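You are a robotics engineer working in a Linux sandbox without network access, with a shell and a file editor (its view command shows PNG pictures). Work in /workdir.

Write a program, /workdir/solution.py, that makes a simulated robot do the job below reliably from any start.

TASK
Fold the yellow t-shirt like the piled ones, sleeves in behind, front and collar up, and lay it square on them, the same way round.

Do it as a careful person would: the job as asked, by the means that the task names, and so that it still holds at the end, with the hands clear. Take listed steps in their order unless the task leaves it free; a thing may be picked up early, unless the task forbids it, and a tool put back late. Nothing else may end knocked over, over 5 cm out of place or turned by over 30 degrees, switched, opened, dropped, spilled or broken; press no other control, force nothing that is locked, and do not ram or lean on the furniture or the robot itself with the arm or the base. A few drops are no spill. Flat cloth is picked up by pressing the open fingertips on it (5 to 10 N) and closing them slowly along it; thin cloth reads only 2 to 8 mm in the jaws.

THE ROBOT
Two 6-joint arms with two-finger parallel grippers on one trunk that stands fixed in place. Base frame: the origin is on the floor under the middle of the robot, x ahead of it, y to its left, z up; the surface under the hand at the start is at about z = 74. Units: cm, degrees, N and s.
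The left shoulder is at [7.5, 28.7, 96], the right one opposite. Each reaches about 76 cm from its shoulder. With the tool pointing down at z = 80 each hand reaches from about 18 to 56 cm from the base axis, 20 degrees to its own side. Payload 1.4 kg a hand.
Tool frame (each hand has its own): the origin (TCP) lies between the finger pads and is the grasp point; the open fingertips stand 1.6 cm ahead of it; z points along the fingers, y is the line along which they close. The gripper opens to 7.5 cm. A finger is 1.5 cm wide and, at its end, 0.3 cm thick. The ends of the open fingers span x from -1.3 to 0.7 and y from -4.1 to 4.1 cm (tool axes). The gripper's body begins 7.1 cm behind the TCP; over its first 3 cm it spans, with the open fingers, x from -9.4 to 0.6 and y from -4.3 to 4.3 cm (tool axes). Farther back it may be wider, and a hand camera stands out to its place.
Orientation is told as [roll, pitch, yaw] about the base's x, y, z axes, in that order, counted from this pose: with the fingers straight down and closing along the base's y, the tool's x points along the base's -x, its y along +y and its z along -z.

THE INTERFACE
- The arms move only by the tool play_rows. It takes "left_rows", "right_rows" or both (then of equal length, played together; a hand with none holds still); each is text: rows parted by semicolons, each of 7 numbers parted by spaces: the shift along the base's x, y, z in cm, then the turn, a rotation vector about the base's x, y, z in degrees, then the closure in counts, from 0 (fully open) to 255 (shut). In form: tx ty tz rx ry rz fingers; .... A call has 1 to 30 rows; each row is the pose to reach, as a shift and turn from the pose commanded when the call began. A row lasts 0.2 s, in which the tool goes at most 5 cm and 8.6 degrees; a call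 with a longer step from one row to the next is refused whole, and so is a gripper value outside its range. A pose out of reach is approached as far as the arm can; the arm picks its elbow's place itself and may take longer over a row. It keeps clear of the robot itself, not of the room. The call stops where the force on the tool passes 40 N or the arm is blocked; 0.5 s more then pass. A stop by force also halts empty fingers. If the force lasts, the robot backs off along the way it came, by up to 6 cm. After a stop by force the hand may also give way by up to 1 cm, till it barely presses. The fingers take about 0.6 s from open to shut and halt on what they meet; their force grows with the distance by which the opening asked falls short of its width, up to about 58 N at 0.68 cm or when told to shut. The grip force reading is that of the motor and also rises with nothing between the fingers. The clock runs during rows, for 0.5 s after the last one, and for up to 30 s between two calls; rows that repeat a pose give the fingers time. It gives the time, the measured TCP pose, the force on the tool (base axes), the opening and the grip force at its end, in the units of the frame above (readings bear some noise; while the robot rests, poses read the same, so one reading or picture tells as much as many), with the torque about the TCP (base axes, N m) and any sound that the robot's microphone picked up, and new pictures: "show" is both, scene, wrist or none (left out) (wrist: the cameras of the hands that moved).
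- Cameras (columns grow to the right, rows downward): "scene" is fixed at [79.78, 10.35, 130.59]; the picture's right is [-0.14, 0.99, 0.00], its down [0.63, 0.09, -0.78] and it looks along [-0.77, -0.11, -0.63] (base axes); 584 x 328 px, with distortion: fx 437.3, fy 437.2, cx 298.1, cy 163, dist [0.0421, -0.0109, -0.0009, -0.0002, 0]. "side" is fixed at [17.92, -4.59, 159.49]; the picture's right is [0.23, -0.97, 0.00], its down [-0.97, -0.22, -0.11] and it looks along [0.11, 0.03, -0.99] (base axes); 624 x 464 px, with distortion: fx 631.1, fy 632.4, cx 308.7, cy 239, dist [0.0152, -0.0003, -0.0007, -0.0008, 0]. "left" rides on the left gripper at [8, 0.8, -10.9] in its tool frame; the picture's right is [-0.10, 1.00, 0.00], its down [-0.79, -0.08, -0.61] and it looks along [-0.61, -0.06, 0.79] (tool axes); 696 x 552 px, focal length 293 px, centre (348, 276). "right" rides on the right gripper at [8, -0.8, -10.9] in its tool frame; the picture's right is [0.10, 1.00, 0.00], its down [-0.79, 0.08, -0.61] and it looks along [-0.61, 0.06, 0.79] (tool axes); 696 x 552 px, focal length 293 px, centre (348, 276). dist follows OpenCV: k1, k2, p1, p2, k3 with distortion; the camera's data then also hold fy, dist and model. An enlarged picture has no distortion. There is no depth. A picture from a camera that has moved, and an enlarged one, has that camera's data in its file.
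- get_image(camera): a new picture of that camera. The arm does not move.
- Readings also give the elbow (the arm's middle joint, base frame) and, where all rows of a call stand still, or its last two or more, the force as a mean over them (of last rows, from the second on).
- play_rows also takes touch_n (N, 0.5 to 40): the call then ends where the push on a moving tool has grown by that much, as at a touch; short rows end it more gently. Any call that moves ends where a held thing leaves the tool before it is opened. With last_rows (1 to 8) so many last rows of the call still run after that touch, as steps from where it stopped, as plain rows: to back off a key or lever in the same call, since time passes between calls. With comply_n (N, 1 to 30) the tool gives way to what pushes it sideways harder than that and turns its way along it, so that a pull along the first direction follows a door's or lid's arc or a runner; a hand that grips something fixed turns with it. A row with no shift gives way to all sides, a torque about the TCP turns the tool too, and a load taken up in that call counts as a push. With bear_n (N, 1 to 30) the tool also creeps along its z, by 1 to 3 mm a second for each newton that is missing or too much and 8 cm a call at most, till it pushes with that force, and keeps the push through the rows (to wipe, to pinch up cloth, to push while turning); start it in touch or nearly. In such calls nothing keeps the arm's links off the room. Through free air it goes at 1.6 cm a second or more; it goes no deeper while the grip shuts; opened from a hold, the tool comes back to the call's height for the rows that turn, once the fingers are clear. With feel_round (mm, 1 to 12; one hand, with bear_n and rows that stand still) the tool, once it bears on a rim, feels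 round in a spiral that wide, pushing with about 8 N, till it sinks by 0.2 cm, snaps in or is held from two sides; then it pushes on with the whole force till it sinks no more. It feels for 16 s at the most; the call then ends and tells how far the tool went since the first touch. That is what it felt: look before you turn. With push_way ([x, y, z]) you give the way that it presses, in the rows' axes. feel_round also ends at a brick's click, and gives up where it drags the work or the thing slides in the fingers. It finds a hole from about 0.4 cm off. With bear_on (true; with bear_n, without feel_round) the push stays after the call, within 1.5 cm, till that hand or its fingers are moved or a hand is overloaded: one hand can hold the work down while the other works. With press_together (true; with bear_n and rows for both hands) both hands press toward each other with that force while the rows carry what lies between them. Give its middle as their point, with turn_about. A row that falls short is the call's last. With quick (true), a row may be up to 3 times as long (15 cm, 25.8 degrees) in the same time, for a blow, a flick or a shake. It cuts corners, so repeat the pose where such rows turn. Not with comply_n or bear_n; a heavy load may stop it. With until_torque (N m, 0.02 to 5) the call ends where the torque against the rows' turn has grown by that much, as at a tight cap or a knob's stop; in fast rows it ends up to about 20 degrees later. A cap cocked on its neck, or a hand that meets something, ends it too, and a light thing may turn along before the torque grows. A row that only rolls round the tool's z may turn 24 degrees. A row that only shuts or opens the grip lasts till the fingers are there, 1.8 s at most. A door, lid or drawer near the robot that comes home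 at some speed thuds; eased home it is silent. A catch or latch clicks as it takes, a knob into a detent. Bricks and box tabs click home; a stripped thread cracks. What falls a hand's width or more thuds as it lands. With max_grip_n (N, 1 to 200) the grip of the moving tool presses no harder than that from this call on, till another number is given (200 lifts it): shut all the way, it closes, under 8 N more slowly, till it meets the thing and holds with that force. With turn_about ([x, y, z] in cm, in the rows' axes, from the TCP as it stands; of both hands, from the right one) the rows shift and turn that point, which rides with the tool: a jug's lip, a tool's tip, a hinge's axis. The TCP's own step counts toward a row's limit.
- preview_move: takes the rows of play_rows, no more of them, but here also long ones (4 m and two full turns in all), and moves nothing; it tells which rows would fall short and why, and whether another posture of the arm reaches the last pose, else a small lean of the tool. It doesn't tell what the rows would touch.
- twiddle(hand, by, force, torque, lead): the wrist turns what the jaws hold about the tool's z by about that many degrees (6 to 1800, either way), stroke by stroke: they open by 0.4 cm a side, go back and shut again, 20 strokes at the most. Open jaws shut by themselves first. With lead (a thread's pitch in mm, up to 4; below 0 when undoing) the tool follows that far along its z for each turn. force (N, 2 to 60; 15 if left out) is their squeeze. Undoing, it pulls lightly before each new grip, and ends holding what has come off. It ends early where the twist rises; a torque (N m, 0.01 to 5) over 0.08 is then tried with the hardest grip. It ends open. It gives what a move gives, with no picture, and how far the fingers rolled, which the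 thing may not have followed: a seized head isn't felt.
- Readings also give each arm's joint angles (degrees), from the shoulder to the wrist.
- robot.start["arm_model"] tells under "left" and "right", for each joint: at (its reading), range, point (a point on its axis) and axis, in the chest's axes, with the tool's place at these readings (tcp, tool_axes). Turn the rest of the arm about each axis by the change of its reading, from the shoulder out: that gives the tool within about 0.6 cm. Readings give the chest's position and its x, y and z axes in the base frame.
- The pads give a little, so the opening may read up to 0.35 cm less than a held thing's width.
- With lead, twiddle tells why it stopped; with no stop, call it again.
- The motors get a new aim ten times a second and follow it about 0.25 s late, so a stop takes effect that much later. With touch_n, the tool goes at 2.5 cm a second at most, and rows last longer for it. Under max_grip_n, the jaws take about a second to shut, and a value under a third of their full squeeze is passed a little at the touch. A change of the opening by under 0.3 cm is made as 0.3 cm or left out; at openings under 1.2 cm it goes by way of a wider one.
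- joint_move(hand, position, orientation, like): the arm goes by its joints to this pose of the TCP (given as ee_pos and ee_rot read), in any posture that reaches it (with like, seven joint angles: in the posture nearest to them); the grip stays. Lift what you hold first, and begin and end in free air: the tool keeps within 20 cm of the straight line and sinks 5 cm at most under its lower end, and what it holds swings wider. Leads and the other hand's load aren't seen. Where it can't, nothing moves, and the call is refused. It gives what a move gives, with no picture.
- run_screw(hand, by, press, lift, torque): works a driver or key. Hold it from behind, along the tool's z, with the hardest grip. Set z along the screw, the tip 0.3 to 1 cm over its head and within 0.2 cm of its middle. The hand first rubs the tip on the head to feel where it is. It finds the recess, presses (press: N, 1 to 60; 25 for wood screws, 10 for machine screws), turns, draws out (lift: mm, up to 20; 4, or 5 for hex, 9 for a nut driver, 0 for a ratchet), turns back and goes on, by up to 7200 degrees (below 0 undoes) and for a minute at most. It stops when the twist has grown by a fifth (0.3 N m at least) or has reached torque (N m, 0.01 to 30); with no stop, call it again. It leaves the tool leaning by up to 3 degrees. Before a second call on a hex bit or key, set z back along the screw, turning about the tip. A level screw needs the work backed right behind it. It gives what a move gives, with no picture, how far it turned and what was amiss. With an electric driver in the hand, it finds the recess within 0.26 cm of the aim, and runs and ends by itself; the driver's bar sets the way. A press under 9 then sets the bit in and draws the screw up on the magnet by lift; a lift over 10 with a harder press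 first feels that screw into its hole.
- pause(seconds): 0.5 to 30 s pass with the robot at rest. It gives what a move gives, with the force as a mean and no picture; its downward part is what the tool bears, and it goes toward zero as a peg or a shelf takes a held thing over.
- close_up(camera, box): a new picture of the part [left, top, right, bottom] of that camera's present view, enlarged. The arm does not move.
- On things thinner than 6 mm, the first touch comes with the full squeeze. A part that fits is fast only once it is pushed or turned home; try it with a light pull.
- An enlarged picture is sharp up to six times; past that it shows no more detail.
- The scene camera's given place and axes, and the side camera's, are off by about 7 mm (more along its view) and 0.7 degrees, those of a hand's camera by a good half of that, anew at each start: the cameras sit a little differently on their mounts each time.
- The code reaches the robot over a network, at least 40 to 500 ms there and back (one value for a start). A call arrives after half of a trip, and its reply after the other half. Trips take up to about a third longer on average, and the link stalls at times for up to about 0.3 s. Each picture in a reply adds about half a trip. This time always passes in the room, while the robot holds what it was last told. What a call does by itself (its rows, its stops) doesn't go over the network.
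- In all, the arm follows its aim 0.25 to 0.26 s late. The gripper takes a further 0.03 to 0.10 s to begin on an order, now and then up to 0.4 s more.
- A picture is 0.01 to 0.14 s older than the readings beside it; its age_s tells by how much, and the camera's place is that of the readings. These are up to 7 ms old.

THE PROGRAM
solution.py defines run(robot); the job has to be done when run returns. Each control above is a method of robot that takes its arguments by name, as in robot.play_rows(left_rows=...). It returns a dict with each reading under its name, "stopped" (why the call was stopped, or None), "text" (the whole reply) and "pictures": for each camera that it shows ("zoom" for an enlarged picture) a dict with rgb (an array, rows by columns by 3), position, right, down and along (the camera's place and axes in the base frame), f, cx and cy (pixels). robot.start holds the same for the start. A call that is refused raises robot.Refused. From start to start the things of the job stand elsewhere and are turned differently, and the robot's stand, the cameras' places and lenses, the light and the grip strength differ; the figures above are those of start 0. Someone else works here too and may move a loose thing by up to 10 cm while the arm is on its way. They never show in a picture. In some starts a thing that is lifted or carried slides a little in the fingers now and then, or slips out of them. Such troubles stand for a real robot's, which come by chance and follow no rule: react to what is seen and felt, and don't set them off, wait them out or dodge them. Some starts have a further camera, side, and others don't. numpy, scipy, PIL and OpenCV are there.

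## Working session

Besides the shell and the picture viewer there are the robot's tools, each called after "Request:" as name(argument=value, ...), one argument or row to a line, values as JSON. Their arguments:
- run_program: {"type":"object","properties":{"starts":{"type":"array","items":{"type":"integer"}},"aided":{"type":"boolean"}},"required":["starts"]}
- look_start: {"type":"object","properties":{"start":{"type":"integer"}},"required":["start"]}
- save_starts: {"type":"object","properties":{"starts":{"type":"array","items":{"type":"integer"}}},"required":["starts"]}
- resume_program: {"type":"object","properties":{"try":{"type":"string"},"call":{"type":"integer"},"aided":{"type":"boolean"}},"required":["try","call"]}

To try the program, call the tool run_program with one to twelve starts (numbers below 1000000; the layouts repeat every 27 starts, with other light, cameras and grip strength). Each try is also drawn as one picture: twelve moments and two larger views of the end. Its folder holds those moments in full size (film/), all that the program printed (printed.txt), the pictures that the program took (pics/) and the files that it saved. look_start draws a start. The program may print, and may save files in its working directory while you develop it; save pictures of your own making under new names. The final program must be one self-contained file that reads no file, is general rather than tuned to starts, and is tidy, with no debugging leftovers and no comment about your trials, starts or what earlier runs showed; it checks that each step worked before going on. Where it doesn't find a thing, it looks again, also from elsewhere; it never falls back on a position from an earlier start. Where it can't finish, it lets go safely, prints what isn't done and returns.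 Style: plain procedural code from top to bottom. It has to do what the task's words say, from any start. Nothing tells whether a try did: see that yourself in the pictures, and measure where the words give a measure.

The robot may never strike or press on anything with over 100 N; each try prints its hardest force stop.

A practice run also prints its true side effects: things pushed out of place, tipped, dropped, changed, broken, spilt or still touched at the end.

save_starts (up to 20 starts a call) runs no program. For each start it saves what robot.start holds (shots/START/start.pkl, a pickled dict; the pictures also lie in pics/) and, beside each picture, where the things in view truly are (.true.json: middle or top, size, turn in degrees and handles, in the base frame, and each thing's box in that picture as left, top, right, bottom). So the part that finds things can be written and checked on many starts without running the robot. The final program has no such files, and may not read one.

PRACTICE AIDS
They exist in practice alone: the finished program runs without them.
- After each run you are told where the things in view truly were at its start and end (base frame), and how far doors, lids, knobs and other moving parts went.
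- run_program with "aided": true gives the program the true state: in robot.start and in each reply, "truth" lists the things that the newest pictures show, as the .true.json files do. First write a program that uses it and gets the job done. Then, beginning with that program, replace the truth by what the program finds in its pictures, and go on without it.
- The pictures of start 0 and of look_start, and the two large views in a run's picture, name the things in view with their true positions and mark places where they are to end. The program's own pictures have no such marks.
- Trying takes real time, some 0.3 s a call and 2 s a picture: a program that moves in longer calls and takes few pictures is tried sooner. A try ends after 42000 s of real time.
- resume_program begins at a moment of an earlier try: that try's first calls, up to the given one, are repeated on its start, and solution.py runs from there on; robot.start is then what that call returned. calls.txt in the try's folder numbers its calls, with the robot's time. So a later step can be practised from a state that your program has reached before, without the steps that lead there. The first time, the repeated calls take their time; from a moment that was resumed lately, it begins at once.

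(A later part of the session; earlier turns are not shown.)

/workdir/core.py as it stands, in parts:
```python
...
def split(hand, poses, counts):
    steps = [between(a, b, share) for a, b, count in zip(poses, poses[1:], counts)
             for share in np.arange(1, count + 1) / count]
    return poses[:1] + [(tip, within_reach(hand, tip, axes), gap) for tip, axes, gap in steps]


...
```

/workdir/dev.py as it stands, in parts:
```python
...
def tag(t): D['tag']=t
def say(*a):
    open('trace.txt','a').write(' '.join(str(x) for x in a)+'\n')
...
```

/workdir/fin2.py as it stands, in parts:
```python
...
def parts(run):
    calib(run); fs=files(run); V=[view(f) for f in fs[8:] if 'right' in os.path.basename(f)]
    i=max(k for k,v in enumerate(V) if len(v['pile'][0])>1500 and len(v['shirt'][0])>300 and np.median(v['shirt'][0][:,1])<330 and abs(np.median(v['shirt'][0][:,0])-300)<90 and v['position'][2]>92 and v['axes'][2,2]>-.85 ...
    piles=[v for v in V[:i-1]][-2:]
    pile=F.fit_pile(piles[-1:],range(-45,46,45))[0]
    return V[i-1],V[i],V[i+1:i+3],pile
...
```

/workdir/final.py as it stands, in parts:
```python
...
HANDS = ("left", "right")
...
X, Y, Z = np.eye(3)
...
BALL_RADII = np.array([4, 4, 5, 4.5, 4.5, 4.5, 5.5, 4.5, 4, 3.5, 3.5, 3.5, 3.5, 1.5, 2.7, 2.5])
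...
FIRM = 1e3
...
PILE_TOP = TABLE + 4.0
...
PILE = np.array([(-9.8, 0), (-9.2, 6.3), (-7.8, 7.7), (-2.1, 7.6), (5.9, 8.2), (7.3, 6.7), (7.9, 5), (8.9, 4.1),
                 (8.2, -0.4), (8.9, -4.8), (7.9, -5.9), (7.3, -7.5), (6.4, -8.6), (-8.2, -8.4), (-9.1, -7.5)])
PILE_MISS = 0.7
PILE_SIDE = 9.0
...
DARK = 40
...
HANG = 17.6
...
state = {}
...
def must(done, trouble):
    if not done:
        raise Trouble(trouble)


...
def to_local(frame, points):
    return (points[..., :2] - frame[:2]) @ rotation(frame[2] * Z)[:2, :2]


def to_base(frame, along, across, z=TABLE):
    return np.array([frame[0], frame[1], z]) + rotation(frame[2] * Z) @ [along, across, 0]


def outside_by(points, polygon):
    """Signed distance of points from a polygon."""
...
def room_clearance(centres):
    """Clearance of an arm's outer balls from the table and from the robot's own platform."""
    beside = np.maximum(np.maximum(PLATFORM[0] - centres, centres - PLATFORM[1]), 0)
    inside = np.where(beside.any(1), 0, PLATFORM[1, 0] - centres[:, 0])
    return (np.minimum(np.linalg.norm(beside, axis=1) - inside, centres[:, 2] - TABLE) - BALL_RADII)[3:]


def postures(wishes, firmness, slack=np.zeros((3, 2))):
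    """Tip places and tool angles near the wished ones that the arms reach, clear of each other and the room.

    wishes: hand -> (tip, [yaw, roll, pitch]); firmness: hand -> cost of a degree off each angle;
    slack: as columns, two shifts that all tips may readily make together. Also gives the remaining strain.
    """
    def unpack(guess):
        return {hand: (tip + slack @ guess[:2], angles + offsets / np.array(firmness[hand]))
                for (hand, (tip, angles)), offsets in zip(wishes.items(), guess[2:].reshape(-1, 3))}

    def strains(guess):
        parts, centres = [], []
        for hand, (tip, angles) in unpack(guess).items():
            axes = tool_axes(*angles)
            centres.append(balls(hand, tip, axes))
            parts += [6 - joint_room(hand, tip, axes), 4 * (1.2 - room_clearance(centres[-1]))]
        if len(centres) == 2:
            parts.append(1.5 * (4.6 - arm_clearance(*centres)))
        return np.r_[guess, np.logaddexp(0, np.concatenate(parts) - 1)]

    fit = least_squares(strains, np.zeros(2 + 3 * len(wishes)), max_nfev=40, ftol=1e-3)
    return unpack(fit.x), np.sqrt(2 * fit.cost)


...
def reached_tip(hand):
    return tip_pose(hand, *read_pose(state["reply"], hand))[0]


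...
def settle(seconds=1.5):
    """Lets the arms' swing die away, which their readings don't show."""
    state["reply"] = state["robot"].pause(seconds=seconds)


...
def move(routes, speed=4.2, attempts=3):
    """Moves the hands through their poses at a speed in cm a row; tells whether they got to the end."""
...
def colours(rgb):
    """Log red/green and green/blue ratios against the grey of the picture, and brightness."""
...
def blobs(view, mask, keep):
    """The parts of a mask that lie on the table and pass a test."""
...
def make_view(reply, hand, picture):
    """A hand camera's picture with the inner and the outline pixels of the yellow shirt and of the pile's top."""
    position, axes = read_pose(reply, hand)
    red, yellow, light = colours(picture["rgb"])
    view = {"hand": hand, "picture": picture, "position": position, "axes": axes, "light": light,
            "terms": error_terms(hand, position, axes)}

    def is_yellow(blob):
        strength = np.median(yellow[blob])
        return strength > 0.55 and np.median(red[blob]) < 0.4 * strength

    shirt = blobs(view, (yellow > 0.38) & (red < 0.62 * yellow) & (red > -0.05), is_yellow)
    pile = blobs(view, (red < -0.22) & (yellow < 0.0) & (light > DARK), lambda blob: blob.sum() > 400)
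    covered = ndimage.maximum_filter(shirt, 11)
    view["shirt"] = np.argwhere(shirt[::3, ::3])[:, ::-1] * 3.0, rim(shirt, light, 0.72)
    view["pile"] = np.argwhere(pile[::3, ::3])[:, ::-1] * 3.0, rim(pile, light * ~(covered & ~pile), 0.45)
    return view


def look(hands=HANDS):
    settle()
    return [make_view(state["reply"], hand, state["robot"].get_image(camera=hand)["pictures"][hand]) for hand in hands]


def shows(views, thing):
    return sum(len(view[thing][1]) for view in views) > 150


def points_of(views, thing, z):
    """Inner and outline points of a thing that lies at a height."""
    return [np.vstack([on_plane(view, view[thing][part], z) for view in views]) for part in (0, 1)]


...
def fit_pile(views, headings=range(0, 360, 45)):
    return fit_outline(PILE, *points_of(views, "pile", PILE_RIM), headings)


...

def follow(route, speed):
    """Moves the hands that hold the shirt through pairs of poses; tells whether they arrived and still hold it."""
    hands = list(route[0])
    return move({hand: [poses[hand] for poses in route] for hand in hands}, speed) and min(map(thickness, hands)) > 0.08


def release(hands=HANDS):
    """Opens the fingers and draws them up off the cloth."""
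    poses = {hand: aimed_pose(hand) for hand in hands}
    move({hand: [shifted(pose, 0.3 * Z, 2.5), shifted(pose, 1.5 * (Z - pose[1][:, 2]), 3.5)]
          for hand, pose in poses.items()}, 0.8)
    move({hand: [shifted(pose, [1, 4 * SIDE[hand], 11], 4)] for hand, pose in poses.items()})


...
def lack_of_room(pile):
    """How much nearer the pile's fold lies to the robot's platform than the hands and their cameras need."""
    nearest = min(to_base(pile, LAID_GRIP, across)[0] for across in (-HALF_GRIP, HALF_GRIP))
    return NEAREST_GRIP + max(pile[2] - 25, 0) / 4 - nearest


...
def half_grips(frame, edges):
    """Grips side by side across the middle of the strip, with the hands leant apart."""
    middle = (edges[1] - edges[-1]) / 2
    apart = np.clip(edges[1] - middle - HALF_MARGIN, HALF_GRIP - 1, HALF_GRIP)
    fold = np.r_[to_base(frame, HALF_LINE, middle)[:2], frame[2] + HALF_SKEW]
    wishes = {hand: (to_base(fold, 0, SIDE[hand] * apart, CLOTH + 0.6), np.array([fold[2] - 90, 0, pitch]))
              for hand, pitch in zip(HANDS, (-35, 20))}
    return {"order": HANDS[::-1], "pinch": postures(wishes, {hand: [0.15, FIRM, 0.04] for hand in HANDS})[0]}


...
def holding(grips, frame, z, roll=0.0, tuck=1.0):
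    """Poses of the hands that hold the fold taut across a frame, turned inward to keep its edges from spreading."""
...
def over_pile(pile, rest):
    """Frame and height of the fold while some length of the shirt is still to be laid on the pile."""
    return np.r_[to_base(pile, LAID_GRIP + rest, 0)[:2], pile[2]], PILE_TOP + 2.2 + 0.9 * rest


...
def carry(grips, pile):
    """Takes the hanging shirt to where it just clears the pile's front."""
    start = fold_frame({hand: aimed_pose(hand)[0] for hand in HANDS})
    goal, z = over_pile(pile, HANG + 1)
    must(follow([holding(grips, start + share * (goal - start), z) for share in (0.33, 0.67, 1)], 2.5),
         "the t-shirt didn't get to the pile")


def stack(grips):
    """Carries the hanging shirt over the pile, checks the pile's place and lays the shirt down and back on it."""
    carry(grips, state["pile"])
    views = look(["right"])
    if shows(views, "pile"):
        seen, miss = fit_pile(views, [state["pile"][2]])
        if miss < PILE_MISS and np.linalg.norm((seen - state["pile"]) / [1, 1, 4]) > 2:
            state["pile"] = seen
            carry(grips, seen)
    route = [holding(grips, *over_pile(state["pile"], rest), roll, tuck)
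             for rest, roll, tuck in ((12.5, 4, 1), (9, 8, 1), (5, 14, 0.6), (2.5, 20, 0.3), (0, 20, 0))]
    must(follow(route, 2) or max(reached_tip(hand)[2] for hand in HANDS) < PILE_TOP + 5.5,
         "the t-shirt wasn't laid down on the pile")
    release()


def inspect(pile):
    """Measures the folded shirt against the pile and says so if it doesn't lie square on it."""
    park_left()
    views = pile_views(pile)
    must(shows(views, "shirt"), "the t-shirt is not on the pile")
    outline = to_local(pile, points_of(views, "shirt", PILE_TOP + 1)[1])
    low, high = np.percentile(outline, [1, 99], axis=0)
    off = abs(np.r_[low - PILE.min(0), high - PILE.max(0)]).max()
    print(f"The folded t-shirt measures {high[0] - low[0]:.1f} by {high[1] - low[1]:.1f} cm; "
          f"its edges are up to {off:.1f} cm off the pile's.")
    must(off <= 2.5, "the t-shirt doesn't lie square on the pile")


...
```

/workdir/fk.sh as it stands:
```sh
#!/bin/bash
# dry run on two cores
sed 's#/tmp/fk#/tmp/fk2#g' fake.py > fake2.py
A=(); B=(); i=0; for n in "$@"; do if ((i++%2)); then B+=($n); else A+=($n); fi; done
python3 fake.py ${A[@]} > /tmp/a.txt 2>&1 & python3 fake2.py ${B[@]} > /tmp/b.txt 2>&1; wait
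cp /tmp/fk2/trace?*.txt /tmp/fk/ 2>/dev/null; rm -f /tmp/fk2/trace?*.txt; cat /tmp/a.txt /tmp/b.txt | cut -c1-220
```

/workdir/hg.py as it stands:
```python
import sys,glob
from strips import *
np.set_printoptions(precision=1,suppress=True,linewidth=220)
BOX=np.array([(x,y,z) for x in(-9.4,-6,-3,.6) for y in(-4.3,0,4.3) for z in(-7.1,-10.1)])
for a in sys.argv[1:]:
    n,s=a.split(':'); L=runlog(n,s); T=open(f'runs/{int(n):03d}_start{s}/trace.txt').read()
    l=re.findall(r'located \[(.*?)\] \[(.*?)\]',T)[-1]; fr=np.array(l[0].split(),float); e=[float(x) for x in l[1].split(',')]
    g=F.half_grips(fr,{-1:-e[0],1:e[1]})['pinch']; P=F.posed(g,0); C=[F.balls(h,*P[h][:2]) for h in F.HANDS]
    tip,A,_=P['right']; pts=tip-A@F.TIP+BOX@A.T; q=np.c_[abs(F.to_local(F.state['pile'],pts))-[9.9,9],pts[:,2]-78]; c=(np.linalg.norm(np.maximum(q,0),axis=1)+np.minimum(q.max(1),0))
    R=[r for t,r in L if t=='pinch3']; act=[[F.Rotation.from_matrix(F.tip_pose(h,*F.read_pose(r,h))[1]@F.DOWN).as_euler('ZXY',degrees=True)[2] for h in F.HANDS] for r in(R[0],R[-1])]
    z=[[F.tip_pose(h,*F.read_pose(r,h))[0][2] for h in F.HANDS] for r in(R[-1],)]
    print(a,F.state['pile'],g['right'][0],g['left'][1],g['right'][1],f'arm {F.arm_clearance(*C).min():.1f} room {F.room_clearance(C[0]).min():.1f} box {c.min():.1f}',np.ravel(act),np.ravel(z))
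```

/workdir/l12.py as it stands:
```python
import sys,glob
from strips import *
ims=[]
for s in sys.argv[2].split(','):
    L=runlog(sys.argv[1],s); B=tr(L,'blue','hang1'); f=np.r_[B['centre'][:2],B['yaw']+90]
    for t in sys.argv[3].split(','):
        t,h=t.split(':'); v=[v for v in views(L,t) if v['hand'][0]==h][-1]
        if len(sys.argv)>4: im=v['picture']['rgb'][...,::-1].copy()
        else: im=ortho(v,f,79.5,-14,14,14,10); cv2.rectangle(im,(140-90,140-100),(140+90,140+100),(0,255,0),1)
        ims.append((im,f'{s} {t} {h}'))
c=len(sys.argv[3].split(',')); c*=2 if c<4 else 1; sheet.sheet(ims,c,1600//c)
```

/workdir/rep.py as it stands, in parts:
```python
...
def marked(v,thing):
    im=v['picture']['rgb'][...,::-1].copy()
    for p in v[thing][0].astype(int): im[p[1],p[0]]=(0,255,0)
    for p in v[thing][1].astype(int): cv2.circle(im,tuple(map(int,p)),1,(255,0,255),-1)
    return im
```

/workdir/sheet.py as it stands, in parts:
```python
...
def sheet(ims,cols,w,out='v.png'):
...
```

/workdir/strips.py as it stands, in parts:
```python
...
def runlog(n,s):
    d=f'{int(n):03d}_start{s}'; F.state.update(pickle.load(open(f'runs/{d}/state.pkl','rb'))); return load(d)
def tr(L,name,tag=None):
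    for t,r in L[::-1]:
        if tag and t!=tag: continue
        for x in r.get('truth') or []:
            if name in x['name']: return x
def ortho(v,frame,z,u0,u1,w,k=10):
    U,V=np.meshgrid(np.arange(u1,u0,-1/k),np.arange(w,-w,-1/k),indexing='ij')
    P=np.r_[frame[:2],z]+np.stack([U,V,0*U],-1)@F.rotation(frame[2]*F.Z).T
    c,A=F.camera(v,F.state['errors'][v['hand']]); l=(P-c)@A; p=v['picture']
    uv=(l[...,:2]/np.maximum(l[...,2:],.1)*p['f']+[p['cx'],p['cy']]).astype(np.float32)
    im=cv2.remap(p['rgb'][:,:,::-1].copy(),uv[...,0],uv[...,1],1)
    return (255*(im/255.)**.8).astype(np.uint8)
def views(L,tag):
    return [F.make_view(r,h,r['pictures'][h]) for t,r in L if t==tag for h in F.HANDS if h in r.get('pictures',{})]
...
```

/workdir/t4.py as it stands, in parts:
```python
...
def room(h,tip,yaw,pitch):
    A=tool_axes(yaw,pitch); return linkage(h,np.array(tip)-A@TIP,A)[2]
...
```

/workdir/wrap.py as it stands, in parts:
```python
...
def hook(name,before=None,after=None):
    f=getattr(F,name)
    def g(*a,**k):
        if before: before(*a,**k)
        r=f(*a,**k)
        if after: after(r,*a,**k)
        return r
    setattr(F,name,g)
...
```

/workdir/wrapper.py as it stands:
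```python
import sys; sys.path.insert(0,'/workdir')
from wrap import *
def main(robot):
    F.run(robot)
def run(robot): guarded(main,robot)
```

```bash
cd /workdir; python3 - <<'E'
s=open('/workdir/final.py').read()
s=s.replace('''def postures(wishes, firmness, slack=np.zeros((3, 2))):
    """Tip places and tool angles near the wished ones that the arms reach, clear of each other and the room.
''','''def pile_clearance(centres, pile):
    """Clearance of an arm's outer balls from the pile."""
    beside = np.c_[outside_by(to_local(pile, centres), PILE), centres[:, 2] - PILE_TOP]
    return (np.linalg.norm(np.maximum(beside, 0), axis=1) - BALL_RADII)[3:]


def postures(wishes, firmness, slack=np.zeros((3, 2)), pile=None):
    """Tip places and tool angles near the wished ones that the arms reach, clear of each other, the room and a pile.
''')
s=s.replace('''room_clearance(centres[-1]))]
''','''room_clearance(centres[-1]))]
            if pile is not None:
                parts.append(4 * (2.4 - pile_clearance(centres[-1], pile)))
''')
s=s.replace('''    return {"order": HANDS[::-1], "pinch": postures(wishes, {hand: [0.15, FIRM, 0.04] for hand in HANDS})[0]}''','''    plan, _ = postures(wishes, {hand: [0.15, FIRM, 0.04] for hand in HANDS}, pile=state["pile"])
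    return {"order": HANDS[::-1], "pinch": plan}''')
open('/workdir/final.py','w').write(s)
E
python3 hg.py 30:1020 30:1007 30:1003 28:16 28:8 27:15 28:26 30:1012 28:9 | cut -c1-135; python3 l12.py 30 1012,1007,1018,1019,1009,1003,1005,1010,1013,1016,1020,1022 laid1:r,laid2:r,after3:r
```

```text
30:1020 [ 41.3 -31.2  17.5] [ 42.8 -10.2  74.8] [-78.7   0.  -46. ] [-79.2  -0.   19.6] arm 4.5 room 1.3 box 1.9 [-41.   27.3 -44.1  30
30:1007 [ 34.5 -37.2  35.7] [38.9 -9.8 74.8] [-96.2  -0.  -39.6] [-93.4  -0.   32.4] arm 5.4 room 2.7 box 1.8 [-39.7  31.9 -42.3  36.9]
30:1003 [ 42.2 -30.6  11.2] [48.6 -5.9 74.8] [-82.1   0.  -43.8] [-82.1  -0.   26.5] arm 5.2 room 1.8 box 1.9 [-42.6  27.8 -45.3  32.3]
28:16 [ 30.9 -30.1  21.6] [37.7 -5.7 74.8] [-89.5   0.  -44.5] [-87.7  -0.   26.3] arm 5.1 room 1.7 box 1.2 [-40.2  30.7 -42.8  35.2] [
28:8 [ 33.7 -37.5  34.4] [38.3 -9.9 74.8] [-96.1  -0.  -39.2] [-92.9  -0.   33.3] arm 5.4 room 2.7 box 1.7 [-39.7  32.3 -42.2  37.6] [7
27:15 [ 36.3 -37.7  28. ] [ 39.2 -14.7  74.8] [-86.2  -0.  -45.2] [-86.4  -0.   20.7] arm 4.9 room 1.5 box 1.7 [-40.9  26.  -43.8  30.1
28:26 [ 36.1 -38.   22.7] [ 38.2 -10.9  74.8] [-89.6  -0.  -43.6] [-89.6   0.   30.3] arm 5.1 room 1.9 box 2.6 [-43.6  29.7 -46.8  34.3
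30:1012 [ 28.6 -33.3   5.5] [39.7 -5.7 74.8] [-92.1  -0.  -39.4] [-87.6  -0.   34.7] arm 5.4 room 2.7 box 3.5 [-40.   34.1 -42.   39. ]
28:9 [ 40.1 -31.6   6.8] [38.1 -5.6 74.8] [-87.5  -0.  -43.7] [-87.4  -0.   30.3] arm 5.1 room 1.9 box 3.6 [-44.   30.4 -46.4  35. ] [7
```

View /workdir/v.png

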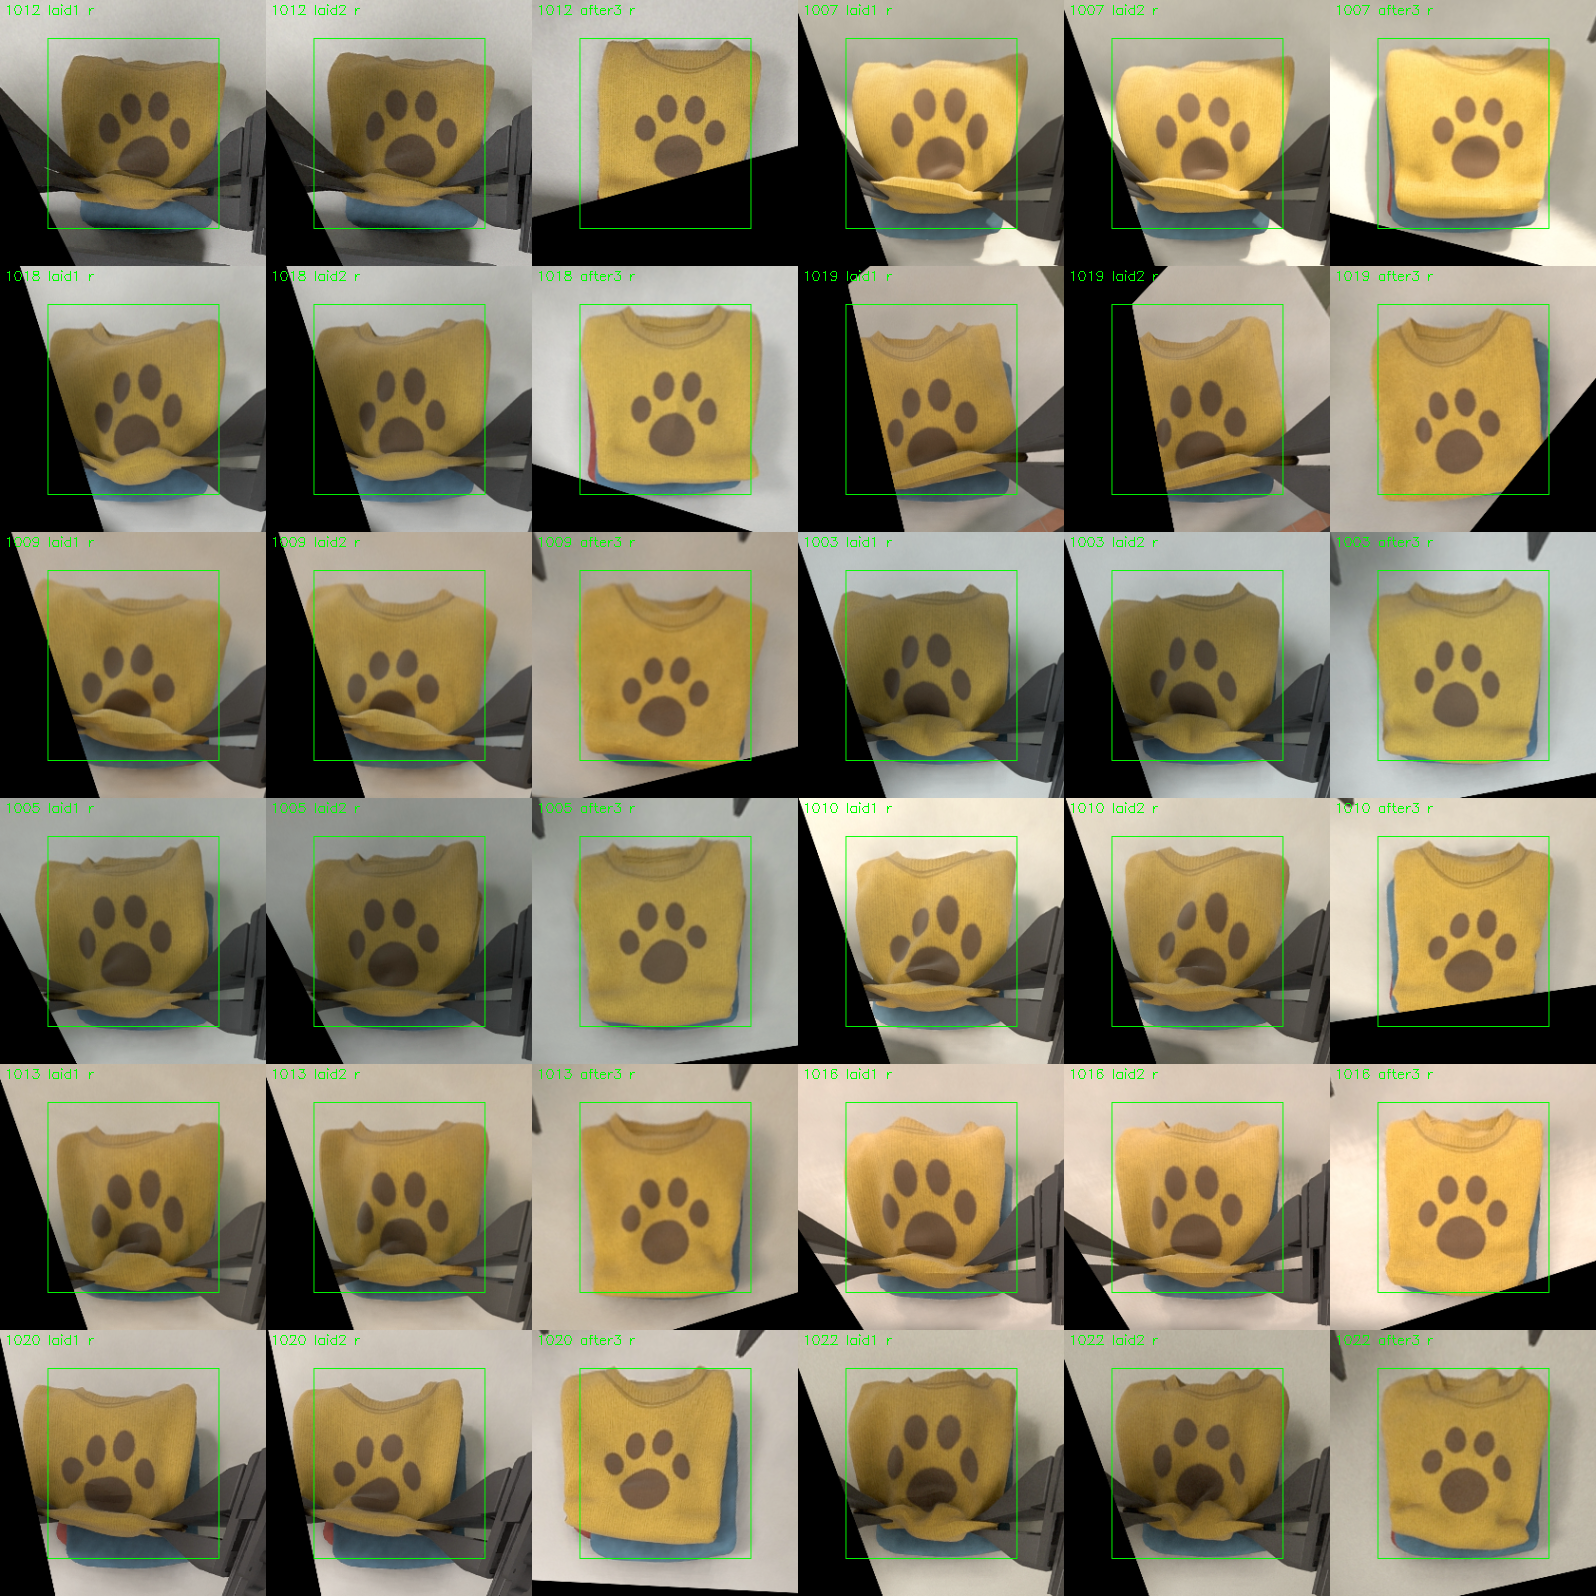

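```bash
cd /workdir; cat > lm.py <<'E'
import sys,glob
from strips import *
np.set_printoptions(precision=1,suppress=True,linewidth=220,formatter={'float':lambda x:f'{x:5.1f}'})
def ext(vs,pile,z):
    I=F.to_local(pile,F.points_of(vs,'shirt',z)[0]); I=I[(abs(I)<16).all(1)]
    b=I[(I[:,0]>1)&(I[:,0]<7),1]; return np.r_[np.percentile(b,[99.5,.5]),np.percentile(I[:,0],99.9)]
for d in sorted(glob.glob(f'runs/{int(sys.argv[1]):03d}_start*')):
    n,s=re.findall(r'\d+',d); L=runlog(n,s); p=F.state['pile']; o=f'{s:>5}'
    T=open(d+'/trace.txt').read(); e=[float(x) for x in re.findall(r'located \[.*?\] \[(.*?)\]',T)[-1].split(',')]
    for t in('laid1','laid2','after3'):
        vs=[v for v in views(L,t) if v['hand']=='right'][:2 if t=='after3' else 1]; x=ext(vs,p,79.3); o+=f' {t}{x} mid{(x[0]+x[1])/2:5.1f}'
    B=tr(L,'blue','after3'); f=np.r_[B['centre'][:2],B['yaw']+90]; Y=tr(L,'yellow','after3')
    C=F.to_local(f,np.array(Y['corners'])); C=C[np.argsort(C[:,0])]; fr=np.sort(C[2:,1])[::-1]; re_=np.sort(C[:2,1])[::-1]
    print(o,f'strip {e[1]-e[0]:.1f} true front{fr} mid {fr.mean():4.1f} rear{re_} along{C[:,0]}')
E
python3 lm.py 30
```

```text
 1003 laid1[ 10.1  -8.1   8.1] mid  1.0 laid2[ 10.1  -8.4   8.3] mid  0.8 after3[  9.4  -8.2   8.6] mid  0.6 strip 14.6 true front[  9.7  -8.0] mid  0.9 rear[  8.2  -6.5] along[ -9.5  -9.0   7.5   7.8]
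 1005 laid1[ 10.0  -7.7   9.3] mid  1.2 laid2[  9.6  -8.7   9.3] mid  0.4 after3[  9.3  -8.4   9.5] mid  0.4 strip 14.3 true front[  9.3  -7.8] mid  0.8 rear[  6.9  -6.4] along[ -9.4  -9.1   8.9   9.7]
 1007 laid1[  8.2  -9.8   8.6] mid -0.8 laid2[  8.4  -9.9   8.5] mid -0.7 after3[  8.0 -10.6   9.8] mid -1.3 strip 14.2 true front[  8.0 -10.2] mid -1.1 rear[  7.4  -7.1] along[ -7.5  -7.0   9.5  10.6]
 1009 laid1[ 10.1  -9.6   9.3] mid  0.2 laid2[  9.9  -9.5   8.4] mid  0.2 after3[  9.6 -10.0   9.1] mid -0.2 strip 15.1 true front[  9.4 -10.6] mid -0.6 rear[  8.4  -6.8] along[-10.1  -8.3   6.9   8.7]
 1010 laid1[  7.6  -8.8   8.2] mid -0.6 laid2[  7.3  -9.7   8.6] mid -1.2 after3[  6.8  -9.5   8.9] mid -1.4 strip 13.9 true front[  7.2  -9.7] mid -1.2 rear[  6.4  -7.0] along[ -8.7  -8.1   7.8   8.2]
 1012 laid1[  8.0  -8.8   8.1] mid -0.4 laid2[  8.0  -9.2   8.3] mid -0.6 after3[  7.4  -9.3   9.9] mid -1.0 strip 13.7 true front[  7.0  -9.8] mid -1.4 rear[  6.8  -7.4] along[ -7.3  -6.9   9.7  10.9]
 1013 laid1[  7.9  -9.4   8.4] mid -0.7 laid2[  8.3  -9.2   8.4] mid -0.5 after3[  8.5  -8.7   9.1] mid -0.1 strip 14.3 true front[  9.1  -8.1] mid  0.5 rear[  7.3  -7.2] along[ -9.6  -9.1   8.1   9.0]
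 1016 laid1[  8.9  -7.7   8.7] mid  0.6 laid2[  8.4  -8.5   8.2] mid -0.0 after3[  7.8  -8.5   9.3] mid -0.3 strip 13.4 true front[  8.3  -8.4] mid -0.0 rear[  7.6  -5.6] along[ -9.3  -8.6   8.9   8.9]
 1018 laid1[  8.8  -9.4   8.4] mid -0.3 laid2[  8.8  -9.4   8.4] mid -0.3 after3[  8.9  -9.9   9.9] mid -0.5 strip 15.3 true front[  8.7  -9.3] mid -0.3 rear[  7.6  -8.4] along[ -7.9  -7.6   9.1   9.3]
 1019 laid1[  7.6  -7.3   8.2] mid  0.1 laid2[  6.3  -8.0   8.8] mid -0.8 after3[  9.7  -7.5   9.4] mid  1.1 strip 16.0 true front[  9.8  -6.8] mid  1.5 rear[  8.1  -7.8] along[ -9.5  -8.1   7.3   9.0]
 1020 laid1[  9.8  -8.2   7.5] mid  0.8 laid2[  9.4  -8.2   7.9] mid  0.6 after3[  9.3  -8.7   8.9] mid  0.3 strip 15.3 true front[ 10.2  -6.6] mid  1.8 rear[ 10.7  -4.8] along[ -8.2  -5.5  10.0  10.7]
 1022 laid1[  8.8  -8.5   9.4] mid  0.1 laid2[  8.6  -9.3   9.2] mid -0.4 after3[  8.5  -8.8   9.4] mid -0.2 strip 13.9 true front[  8.7  -9.1] mid -0.2 rear[  8.0  -6.0] along[ -8.9  -7.3   7.9   8.4]
```

```bash
cd /workdir; python3 - <<'E'
s=open('/workdir/final.py').read()
old=s[s.index('def stack(grips):'):s.index('def inspect(pile):')]
new='''def laid_miss(views, pile):
    """How far left of the pile's middle the laid shirt's front half lies, and whether a pleat juts out ahead."""
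    if not shows(views, "shirt"):
        return 0.0, False
    along, across = to_local(pile, points_of(views, "shirt", PILE_TOP + 1.3)[1]).T
    borders = {side: across[(abs(along - 4) < 3) & (abs(across - side * PILE_SIDE) < 4)] for side in (-1, 1)}
    asides = [np.median(border) - side * PILE_SIDE for side, border in borders.items() if len(border) > 15]
    return np.mean(asides or [0.0]), (along > PILE[:, 0].max() + 1).sum() > 10


def lay(grips, aim, tuck):
    """Lays the hanging shirt down and back on a frame, without letting go; gives the way that the hands took."""
    route = [holding(grips, *over_pile(aim, rest), roll, tuck * share)
             for rest, roll, share in ((12.5, 4, 1), (9, 8, 1), (5, 14, 0.6), (2.5, 20, 0.3), (0, 20, 0))]
    must(follow(route, 2) or max(reached_tip(hand)[2] for hand in HANDS) < PILE_TOP + 5.5,
         "the t-shirt wasn't laid down on the pile")
    return route


def stack(grips):
    """Carries the hanging shirt over the pile, checks the pile's place and lays the shirt on it, anew if it is off."""
    carry(grips, state["pile"])
    views = look(["right"])
    if shows(views, "pile"):
        seen, miss = fit_pile(views, [state["pile"][2]])
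        if miss < PILE_MISS and np.linalg.norm((seen - state["pile"]) / [1, 1, 4]) > 1.5:
            state["pile"] = seen
            carry(grips, seen)
    aim = state["pile"]
    route = lay(grips, aim, 1)
    for tuck in (0.7, 0.5):
        aside, pleated = laid_miss(look(["right"]), state["pile"])
        if abs(aside) < 0.8 and not pleated:
            break
        aim = np.r_[to_base(aim, 0, -0.8 * aside)[:2], aim[2]]
        must(follow(route[-2::-1] + [holding(grips, *over_pile(aim, HANG + 1), tuck=tuck)], 2.5),
             "the t-shirt slipped from the fingers over the pile")
        settle()
        route = lay(grips, aim, tuck)
    release()


'''
s=s.replace(old,new)
open('/workdir/final.py','w').write(s)
E
python3 - <<'E'
import glob
from strips import *
for d in sorted(glob.glob(f'runs/030_start*')):
    n,s=re.findall(r'\d+',d); L=runlog(n,s); p=F.state['pile']
    print(s,[np.round(F.laid_miss([v for v in views(L,t) if v['hand']=='right'][:1],p),1) for t in('laid1','laid2')], re.findall(r'pilefit (.*)',open(d+'/trace.txt').read())[-1:])
for d in sorted(glob.glob(f'runs/028_start*')+glob.glob(f'runs/027_start*')):
    P=[np.array(x.split(),float) for x in re.findall(r'pilefit \[(.*?)\]',open(d+'/trace.txt').read())]; print(d[5:],(P[-1]-P[-2]).round(1),end='; ')
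E
```

```text
1003 [array([1., 0.]), array([0.2, 0. ])] ['[ 42.17 -30.62  11.19] 0.17']
1005 [array([1.2, 0. ]), array([0.5, 0. ])] ['[ 39.13 -33.64  13.52] 0.18']
1007 [array([-0.9,  0. ]), array([-0.9,  0. ])] ['[ 34.46 -37.22  35.7 ] 0.24']
1009 [array([-0.5,  0. ]), array([-0.5,  0. ])] ['[ 35.32 -36.2    8.37] 0.2']
1010 [array([-0.6,  0. ]), array([-1.1,  0. ])] ['[ 32.53 -37.42  13.45] 0.18']
1012 [array([-0.4,  0. ]), array([-0.5,  0. ])] ['[ 28.65 -33.28   5.49] 0.21']
1013 [array([-0.8,  0. ]), array([-0.5,  0. ])] ['[ 38.04 -31.13   3.94] 0.18']
1016 [array([0.5, 0. ]), array([-0.1,  0. ])] ['[ 34.21 -34.83   2.78] 0.16']
1018 [array([-0.3,  0. ]), array([-0.5,  0. ])] ['[ 34.95 -33.62  39.4 ] 0.28']
1019 [array([-0.2,  0. ]), array([-1.1,  0. ])] ['[ 32.94 -26.79 -30.6 ] 0.21']
1020 [array([0.3, 0. ]), array([0.1, 0. ])] ['[ 41.26 -31.2   17.5 ] 0.21']
1022 [array([0.1, 0. ]), array([-0.3,  0. ])] ['[ 40.6  -34.34  10.29] 0.17']
027_start1 [ 0.2 -0.2  0.3]; 027_start12 [ 0.3 -0.1 -0.6]; 027_start15 [ 0.4 -0.2 -1.2]; 027_start16 [ 0.5 -0.1 -1.6]; 027_start19 [ 0.3 -0.2 -1.8]; 027_start2 [ 0.2 -0.2 -0.2]; 027_start22 [ 0.5 -0.1 -1.5]; 027_start25 [ 0.3 -0.3 -1.2]; 027_start3 [ 0.6 -0.3 -1.2]; 027_start5 [ 0.6 -0.7 -1.2]; 027_start7 [ 0.3 -0.2 -1.6]; 027_start8 [ 0.2  0.  -0.6]; 028_start0 [ 0.6 -0.3 -1.2]; 028_start13 [ 0.4 -0.2 -2.3]; 028_start16 [ 0.5 -0.1 -1.5]; 028_start18 [ 0.1 -0.2 -1.1]; 028_start19 [ 0.4 -0.2 -2.1]; 028_start2 [ 0.1 -0.1  0.4]; 028_start20 [-0.1 -0.8 -1.8]; 028_start24 [ 0.1 -0.2 -1.4]; 028_start26 [ 0.1 -0.4 -1.8]; 028_start3 [ 0.7 -0.3 -0.9]; 028_start8 [ 0.4 -0.1 -1.1]; 028_start9 [ 0.6 -0.4 -1.6]; 
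```

```bash
cd /workdir; sed -i 's/(abs(along - 4) < 3)/(abs(along - 3.5) < 1.8)/' final.py; python3 - <<'E'
import glob
from strips import *
ims=[]
for d in sorted(glob.glob(f'runs/030_start*')):
    n,s=re.findall(r'\d+',d); L=runlog(n,s); p=F.state['pile']
    V=[[v for v in views(L,t) if v['hand']=='right'][:1] for t in('laid1','laid2')]
    print(s,[round(float(F.laid_miss(v,p)[0]),1) for v in V],end='; ')
    if s in('1019','1009','1013','1003'):
      for v in V:
        im=ortho(v[0],p,79.3,-14,14,14,10)
        for a,c in F.to_local(p,F.points_of(v,'shirt',79.3)[1]): cv2.circle(im,(int(140-c*10),int(140-a*10)),1,(0,0,255) if abs(a-3.5)<1.8 else (255,0,255),-1)
        ims.append((im,s))
sheet.sheet(ims,4,280)
E
```

```text
1003 [1.0, 0.8]; 1005 [1.2, 0.5]; 1007 [-0.7, -0.5]; 1009 [-0.6, -0.6]; 1010 [-0.5, -1.1]; 1012 [-0.3, -0.5]; 1013 [-0.7, -0.5]; 1016 [0.1, -0.0]; 1018 [-0.6, -0.5]; 1019 [0.0, 1.0]; 1020 [0.8, 0.6]; 1022 [0.2, -0.2]; 
```

View /workdir/v.png

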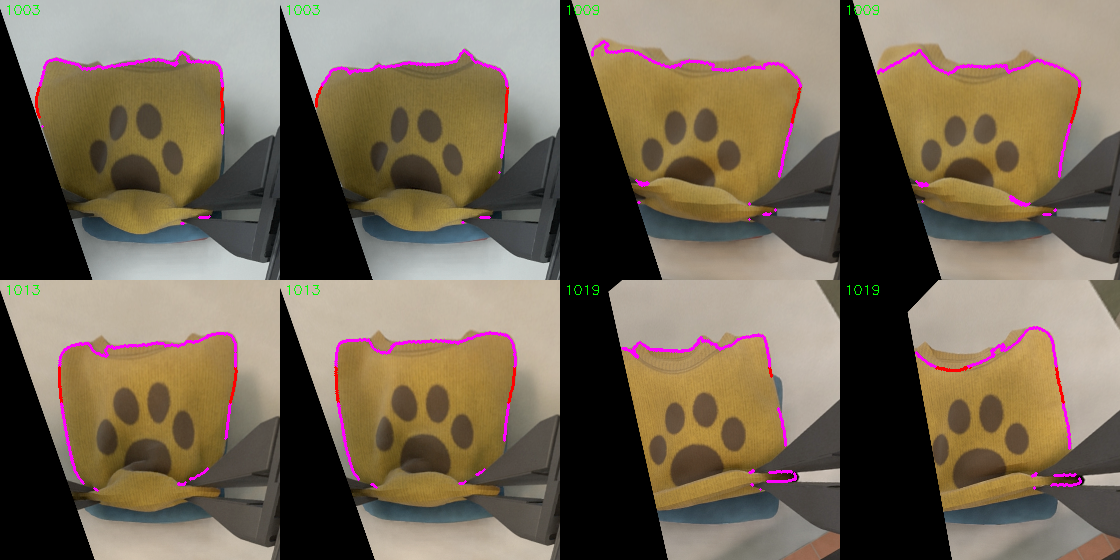

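```bash
cd /workdir; sed -i 's/rim(shirt, light, 0.72)/rim(shirt, light + 255 * (pile \& ~shirt), 0.72)/' final.py; python3 - <<'E'
import glob
from strips import *
for d in sorted(glob.glob(f'runs/030_start*')):
    n,s=re.findall(r'\d+',d); L=runlog(n,s); p=F.state['pile']
    V=[[v for v in views(L,t) if v['hand']=='right'][:1] for t in('laid1','laid2')]
    print(s,[round(float(F.laid_miss(v,p)[0]),1) for v in V],end='; ')
E
cat >> wrap.py <<'E'
hook('laid_miss',None,lambda r,*a:say('laidmiss',round(r[0],2),r[1]))
hook('lay',None,lambda *a:tag('laid'))
E
cp wrapper.py solution.py; ./fk.sh $(seq 0 26) | grep -v "{}"; grep -l Trace /tmp/fk/trace?*.txt; awk 'length>120' final.py
```

```text
1003 [1.0, 0.8]; 1005 [1.2, 0.5]; 1007 [-0.7, -0.5]; 1009 [-0.6, -0.6]; 1010 [-0.5, -1.1]; 1012 [-0.3, -0.5]; 1013 [-0.7, -0.5]; 1016 [0.6, -0.0]; 1018 [-0.6, -0.5]; 1019 [0.0, 1.0]; 1020 [0.8, 0.6]; 1022 [0.2, -0.2]; 10 room 3 time 138 {'draw:room': 0.1}
    good = ((pixels > 4) & (pixels < np.array(mask.shape[::-1]) - 5)).all(1) & (outer > least * inner) & (outer > DARK + 5)
```

```bash
cd /workdir; python3 - <<'E'
s=open('/workdir/final.py').read()
s=s.replace('''    good = ((pixels > 4) & (pixels < np.array(mask.shape[::-1]) - 5)).all(1) & (outer > least * inner) & (outer > DARK + 5)
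    return (pixels + 0.5 * outward)[good]''','''    framed = ((pixels > 4) & (pixels < np.array(mask.shape[::-1]) - 5)).all(1)
    return (pixels + 0.5 * outward)[framed & (outer > least * inner) & (outer > DARK + 5)]''')
open('/workdir/final.py','w').write(s)
E
python3 - <<'E'
from strips import *
import rep
L=runlog(30,1019); p=F.state['pile']; v=[v for v in views(L,'laid1') if v['hand']=='right'][0]
r,y,l=F.colours(v['picture']['rgb'])
im=rep.marked(v,'shirt'); cv2.imwrite('v.png',np.hstack([im,rep.marked(v,'pile')]))
E
```

```text
(no output)
```

View /workdir/v.png

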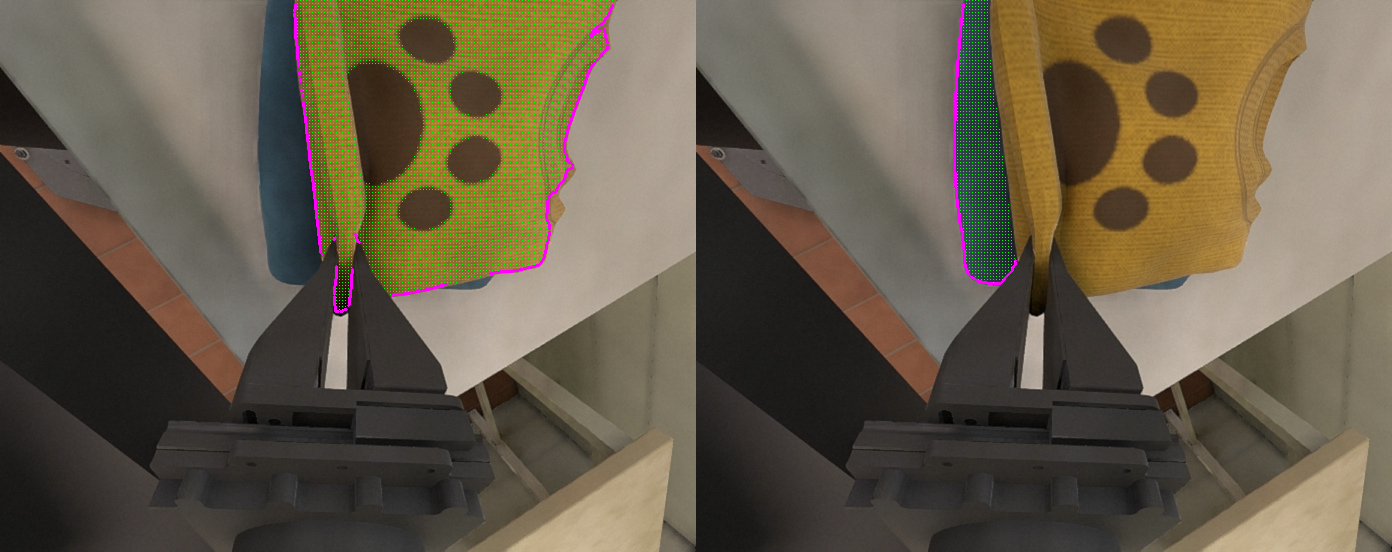

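```bash
cd /workdir; python3 - <<'E'
s=open('/workdir/final.py').read()
s=s.replace('''    pile = blobs(view, (red < -0.22) & (yellow < 0.0) & (light > DARK), lambda blob: blob.sum() > 400)''','''    blue = (red < -0.22) & (yellow < 0.0) & (light > DARK)
    pile = blobs(view, blue, lambda blob: blob.sum() > 400)''').replace("light + 255 * (pile & ~shirt)","light + 255 * blue")
open('/workdir/final.py','w').write(s)
E
grep -v "^hang\|^laid" runs/030_start1019/trace.txt | grep -A40 "hang1" | cut -c1-210 | sed -n 4,36p; grep -c "robot's body" runs/0{27,28,30}*/trace.txt | grep -v ":0"
```

```text
lay l [ 40.18 -24.45  91.45] [-118.    9.  -70.] r [ 34.38 -34.26  91.45] [-121.    4.   54.]
lay l [ 37.22 -22.7   88.3 ] [-121.    8.  -69.] r [ 31.42 -32.51  88.3 ] [-121.    8.   54.]
lay l [ 33.81 -20.68  84.7 ] [-121.   14.  -57.] r [ 28.01 -30.49  84.7 ] [-120.   10.   37.]
lay l [ 31.63 -19.39  82.45] [-121.   20.  -49.] r [ 25.82 -29.2   82.45] [-121.   15.   23.]
lay l [ 29.47 -18.11  80.2 ] [-121.   20.  -53.] r [ 23.67 -27.93  80.2 ] [-120.   14.    9.]
#83 [way3_3] play_rows n=8 t=143.1 real=2019
    l tip=[ 35.88 -22.12  86.9 ] rot=[  11.4  -67.9 -130.4] F=[4.6, -5.2, -0.3] gap=0.63 g=49.6
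    r tip=[ 30.53 -31.58  87.19] rot=[  19.9   50.2 -103.3] F=[0.4, -0.9, -1.9] gap=0.6 g=45.5
#84 [way3_3] play_rows n=7 t=144.9 real=2094
    l tip=[ 29.73 -18.25  80.22] rot=[  26.8  -51.2 -140. ] F=[2.0, -2.1, 0.4] gap=0.63 g=49.2
    r tip=[ 24.69 -28.03  80.74] rot=[  18.8   17.9 -111. ] F=[1.4, -1.9, 0.1] gap=0.6 g=45.1
    ! right hand out of reach, approached as far as the arm can: row 6 (row 6: the arm would meet the robot's body; short by 1.3 cm and 4.0 degrees)
#85 [way3_3] pause n=0 t=145.9 real=2139
    l tip=[ 29.76 -18.3   80.26] rot=[  27.3  -51.3 -140.4] F=[1.87, -3.09, 0.03] gap=0.63 g=50.2
    r tip=[ 24.72 -28.1   80.7 ] rot=[  18.8   17.8 -111.3] F=[1.6, -1.29, -0.02] gap=0.6 g=45.3
#86 [way3_3] play_rows n=3 t=146.8 real=2173
    l tip=[ 29.75 -18.3   80.27] rot=[  27.3  -51.3 -140.4] F=[1.5, -2.6, -0.8] gap=0.63 g=50.4
    r tip=[ 24.72 -28.09  80.69] rot=[  18.8   17.8 -111.3] F=[2.1, -2.2, -0.1] gap=0.6 g=45.0
    ! right hand out of reach, approached as far as the arm can: row 1 (row 1: the arm would meet the robot's body; short by 0.3 cm and 2.0 degrees)
#87 [way3_3] pause n=0 t=147.8 real=2226
    l tip=[ 29.75 -18.29  80.27] rot=[  27.3  -51.3 -140.4] F=[2.05, -2.57, 0.36] gap=0.63 g=49.9
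    r tip=[ 24.71 -28.09  80.69] rot=[  18.8   17.8 -111.3] F=[1.42, -1.19, 0.08] gap=0.6 g=44.9
#88 [way3_3] play_rows n=3 t=148.8 real=2272
    l tip=[ 29.64 -18.23  80.23] rot=[  29.   -51.5 -141.8] F=[3.0, -3.7, 0.0] gap=0.63 g=49.4
    r tip=[ 24.71 -28.1   80.68] rot=[  18.8   17.7 -111.3] F=[1.6, -0.3, -0.7] gap=0.6 g=45.2
    ! right hand out of reach, approached as far as the arm can: row 2 (row 2: the arm would meet the robot's body; short by 0.8 cm and 6.0 degrees)
#89 [way3_3] pause n=0 t=149.9 real=2330
    l tip=[ 29.65 -18.23  80.25] rot=[  29.1  -51.5 -141.9] F=[2.33, -3.94, -0.31] gap=0.63 g=49.5
    r tip=[ 24.71 -28.1   80.68] rot=[  18.8   17.7 -111.3] F=[1.17, -0.7, -0.05] gap=0.6 g=45.2
FOLLOW FAILED
#90 [laid1] pause n=0 t=152.0 real=2438
    l tip=[ 29.65 -18.23  80.25] rot=[  29.1  -51.5 -141.9] F=[2.4, -3.5, -0.57] gap=0.63 g=50.4
    r tip=[ 24.7  -28.1   80.68] rot=[  18.8   17.7 -111.3] F=[1.13, -0.87, -0.02] gap=0.6 g=45.2
runs/027_start19/trace.txt:3
runs/028_start20/trace.txt:3
runs/030_start1019/trace.txt:4
```

```bash
cd /workdir; python3 - <<'E'
s=open('/workdir/final.py').read()
s=s.replace("NEAREST_GRIP + max(pile[2] - 25, 0) / 4 - nearest","NEAREST_GRIP + np.interp(abs(pile[2]), (22, 32), (0, 3.3)) - nearest")
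s=s.replace('''def follow(route, speed):
    """Moves the hands that hold the shirt through pairs of poses; tells whether they arrived and still hold it."""
    hands = list(route[0])
    return move({hand: [poses[hand] for poses in route] for hand in hands}, speed) and min(map(thickness, hands)) > 0.08
''','''def both_hold():
    return min(map(thickness, HANDS)) > 0.08


def follow(route, speed):
    """Moves the hands that hold the shirt through pairs of poses; tells whether they arrived and still hold it."""
    return move({hand: [poses[hand] for poses in route] for hand in HANDS}, speed) and both_hold()
''')
s=s.replace('''        if abs(aside) < 0.8 and not pleated:
            break
''','''        if (abs(aside) < 0.8 and not pleated) or not both_hold():
            break
''')
s=s.replace('''             "the t-shirt slipped from the fingers over the pile")''','''             "the t-shirt couldn't be lifted to lay it anew")''')
open('/workdir/final.py','w').write(s)
E
grep -c FOLLOW runs/030_start1019/trace.txt; grep -B6 FOLLOW runs/030_start1019/trace.txt | grep "^#" | cut -c1-60; ./fk.sh $(seq 0 26) | grep -v "{}"; grep -l Trace /tmp/fk/trace?*.txt; grep -l "^draw" /tmp/fk/trace?*.txt; awk 'length>120' final.py; python3 -c "print([ (n,n%27) for n in (1101,1095,1100,1099,1093,1088,1096,1084,1090,1086,1091,1104)])"
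```

```text
1
#89 [way3_3] pause n=0 t=149.9 real=2330
10 room 3 time 138 {'draw:room': 0.1}
/tmp/fk/trace10.txt
/tmp/fk/trace13.txt
/tmp/fk/trace16.txt
/tmp/fk/trace19.txt
/tmp/fk/trace2.txt
/tmp/fk/trace20.txt
/tmp/fk/trace8.txt
[(1101, 21), (1095, 15), (1100, 20), (1099, 19), (1093, 13), (1088, 8), (1096, 16), (1084, 4), (1090, 10), (1086, 6), (1091, 11), (1104, 24)]
```

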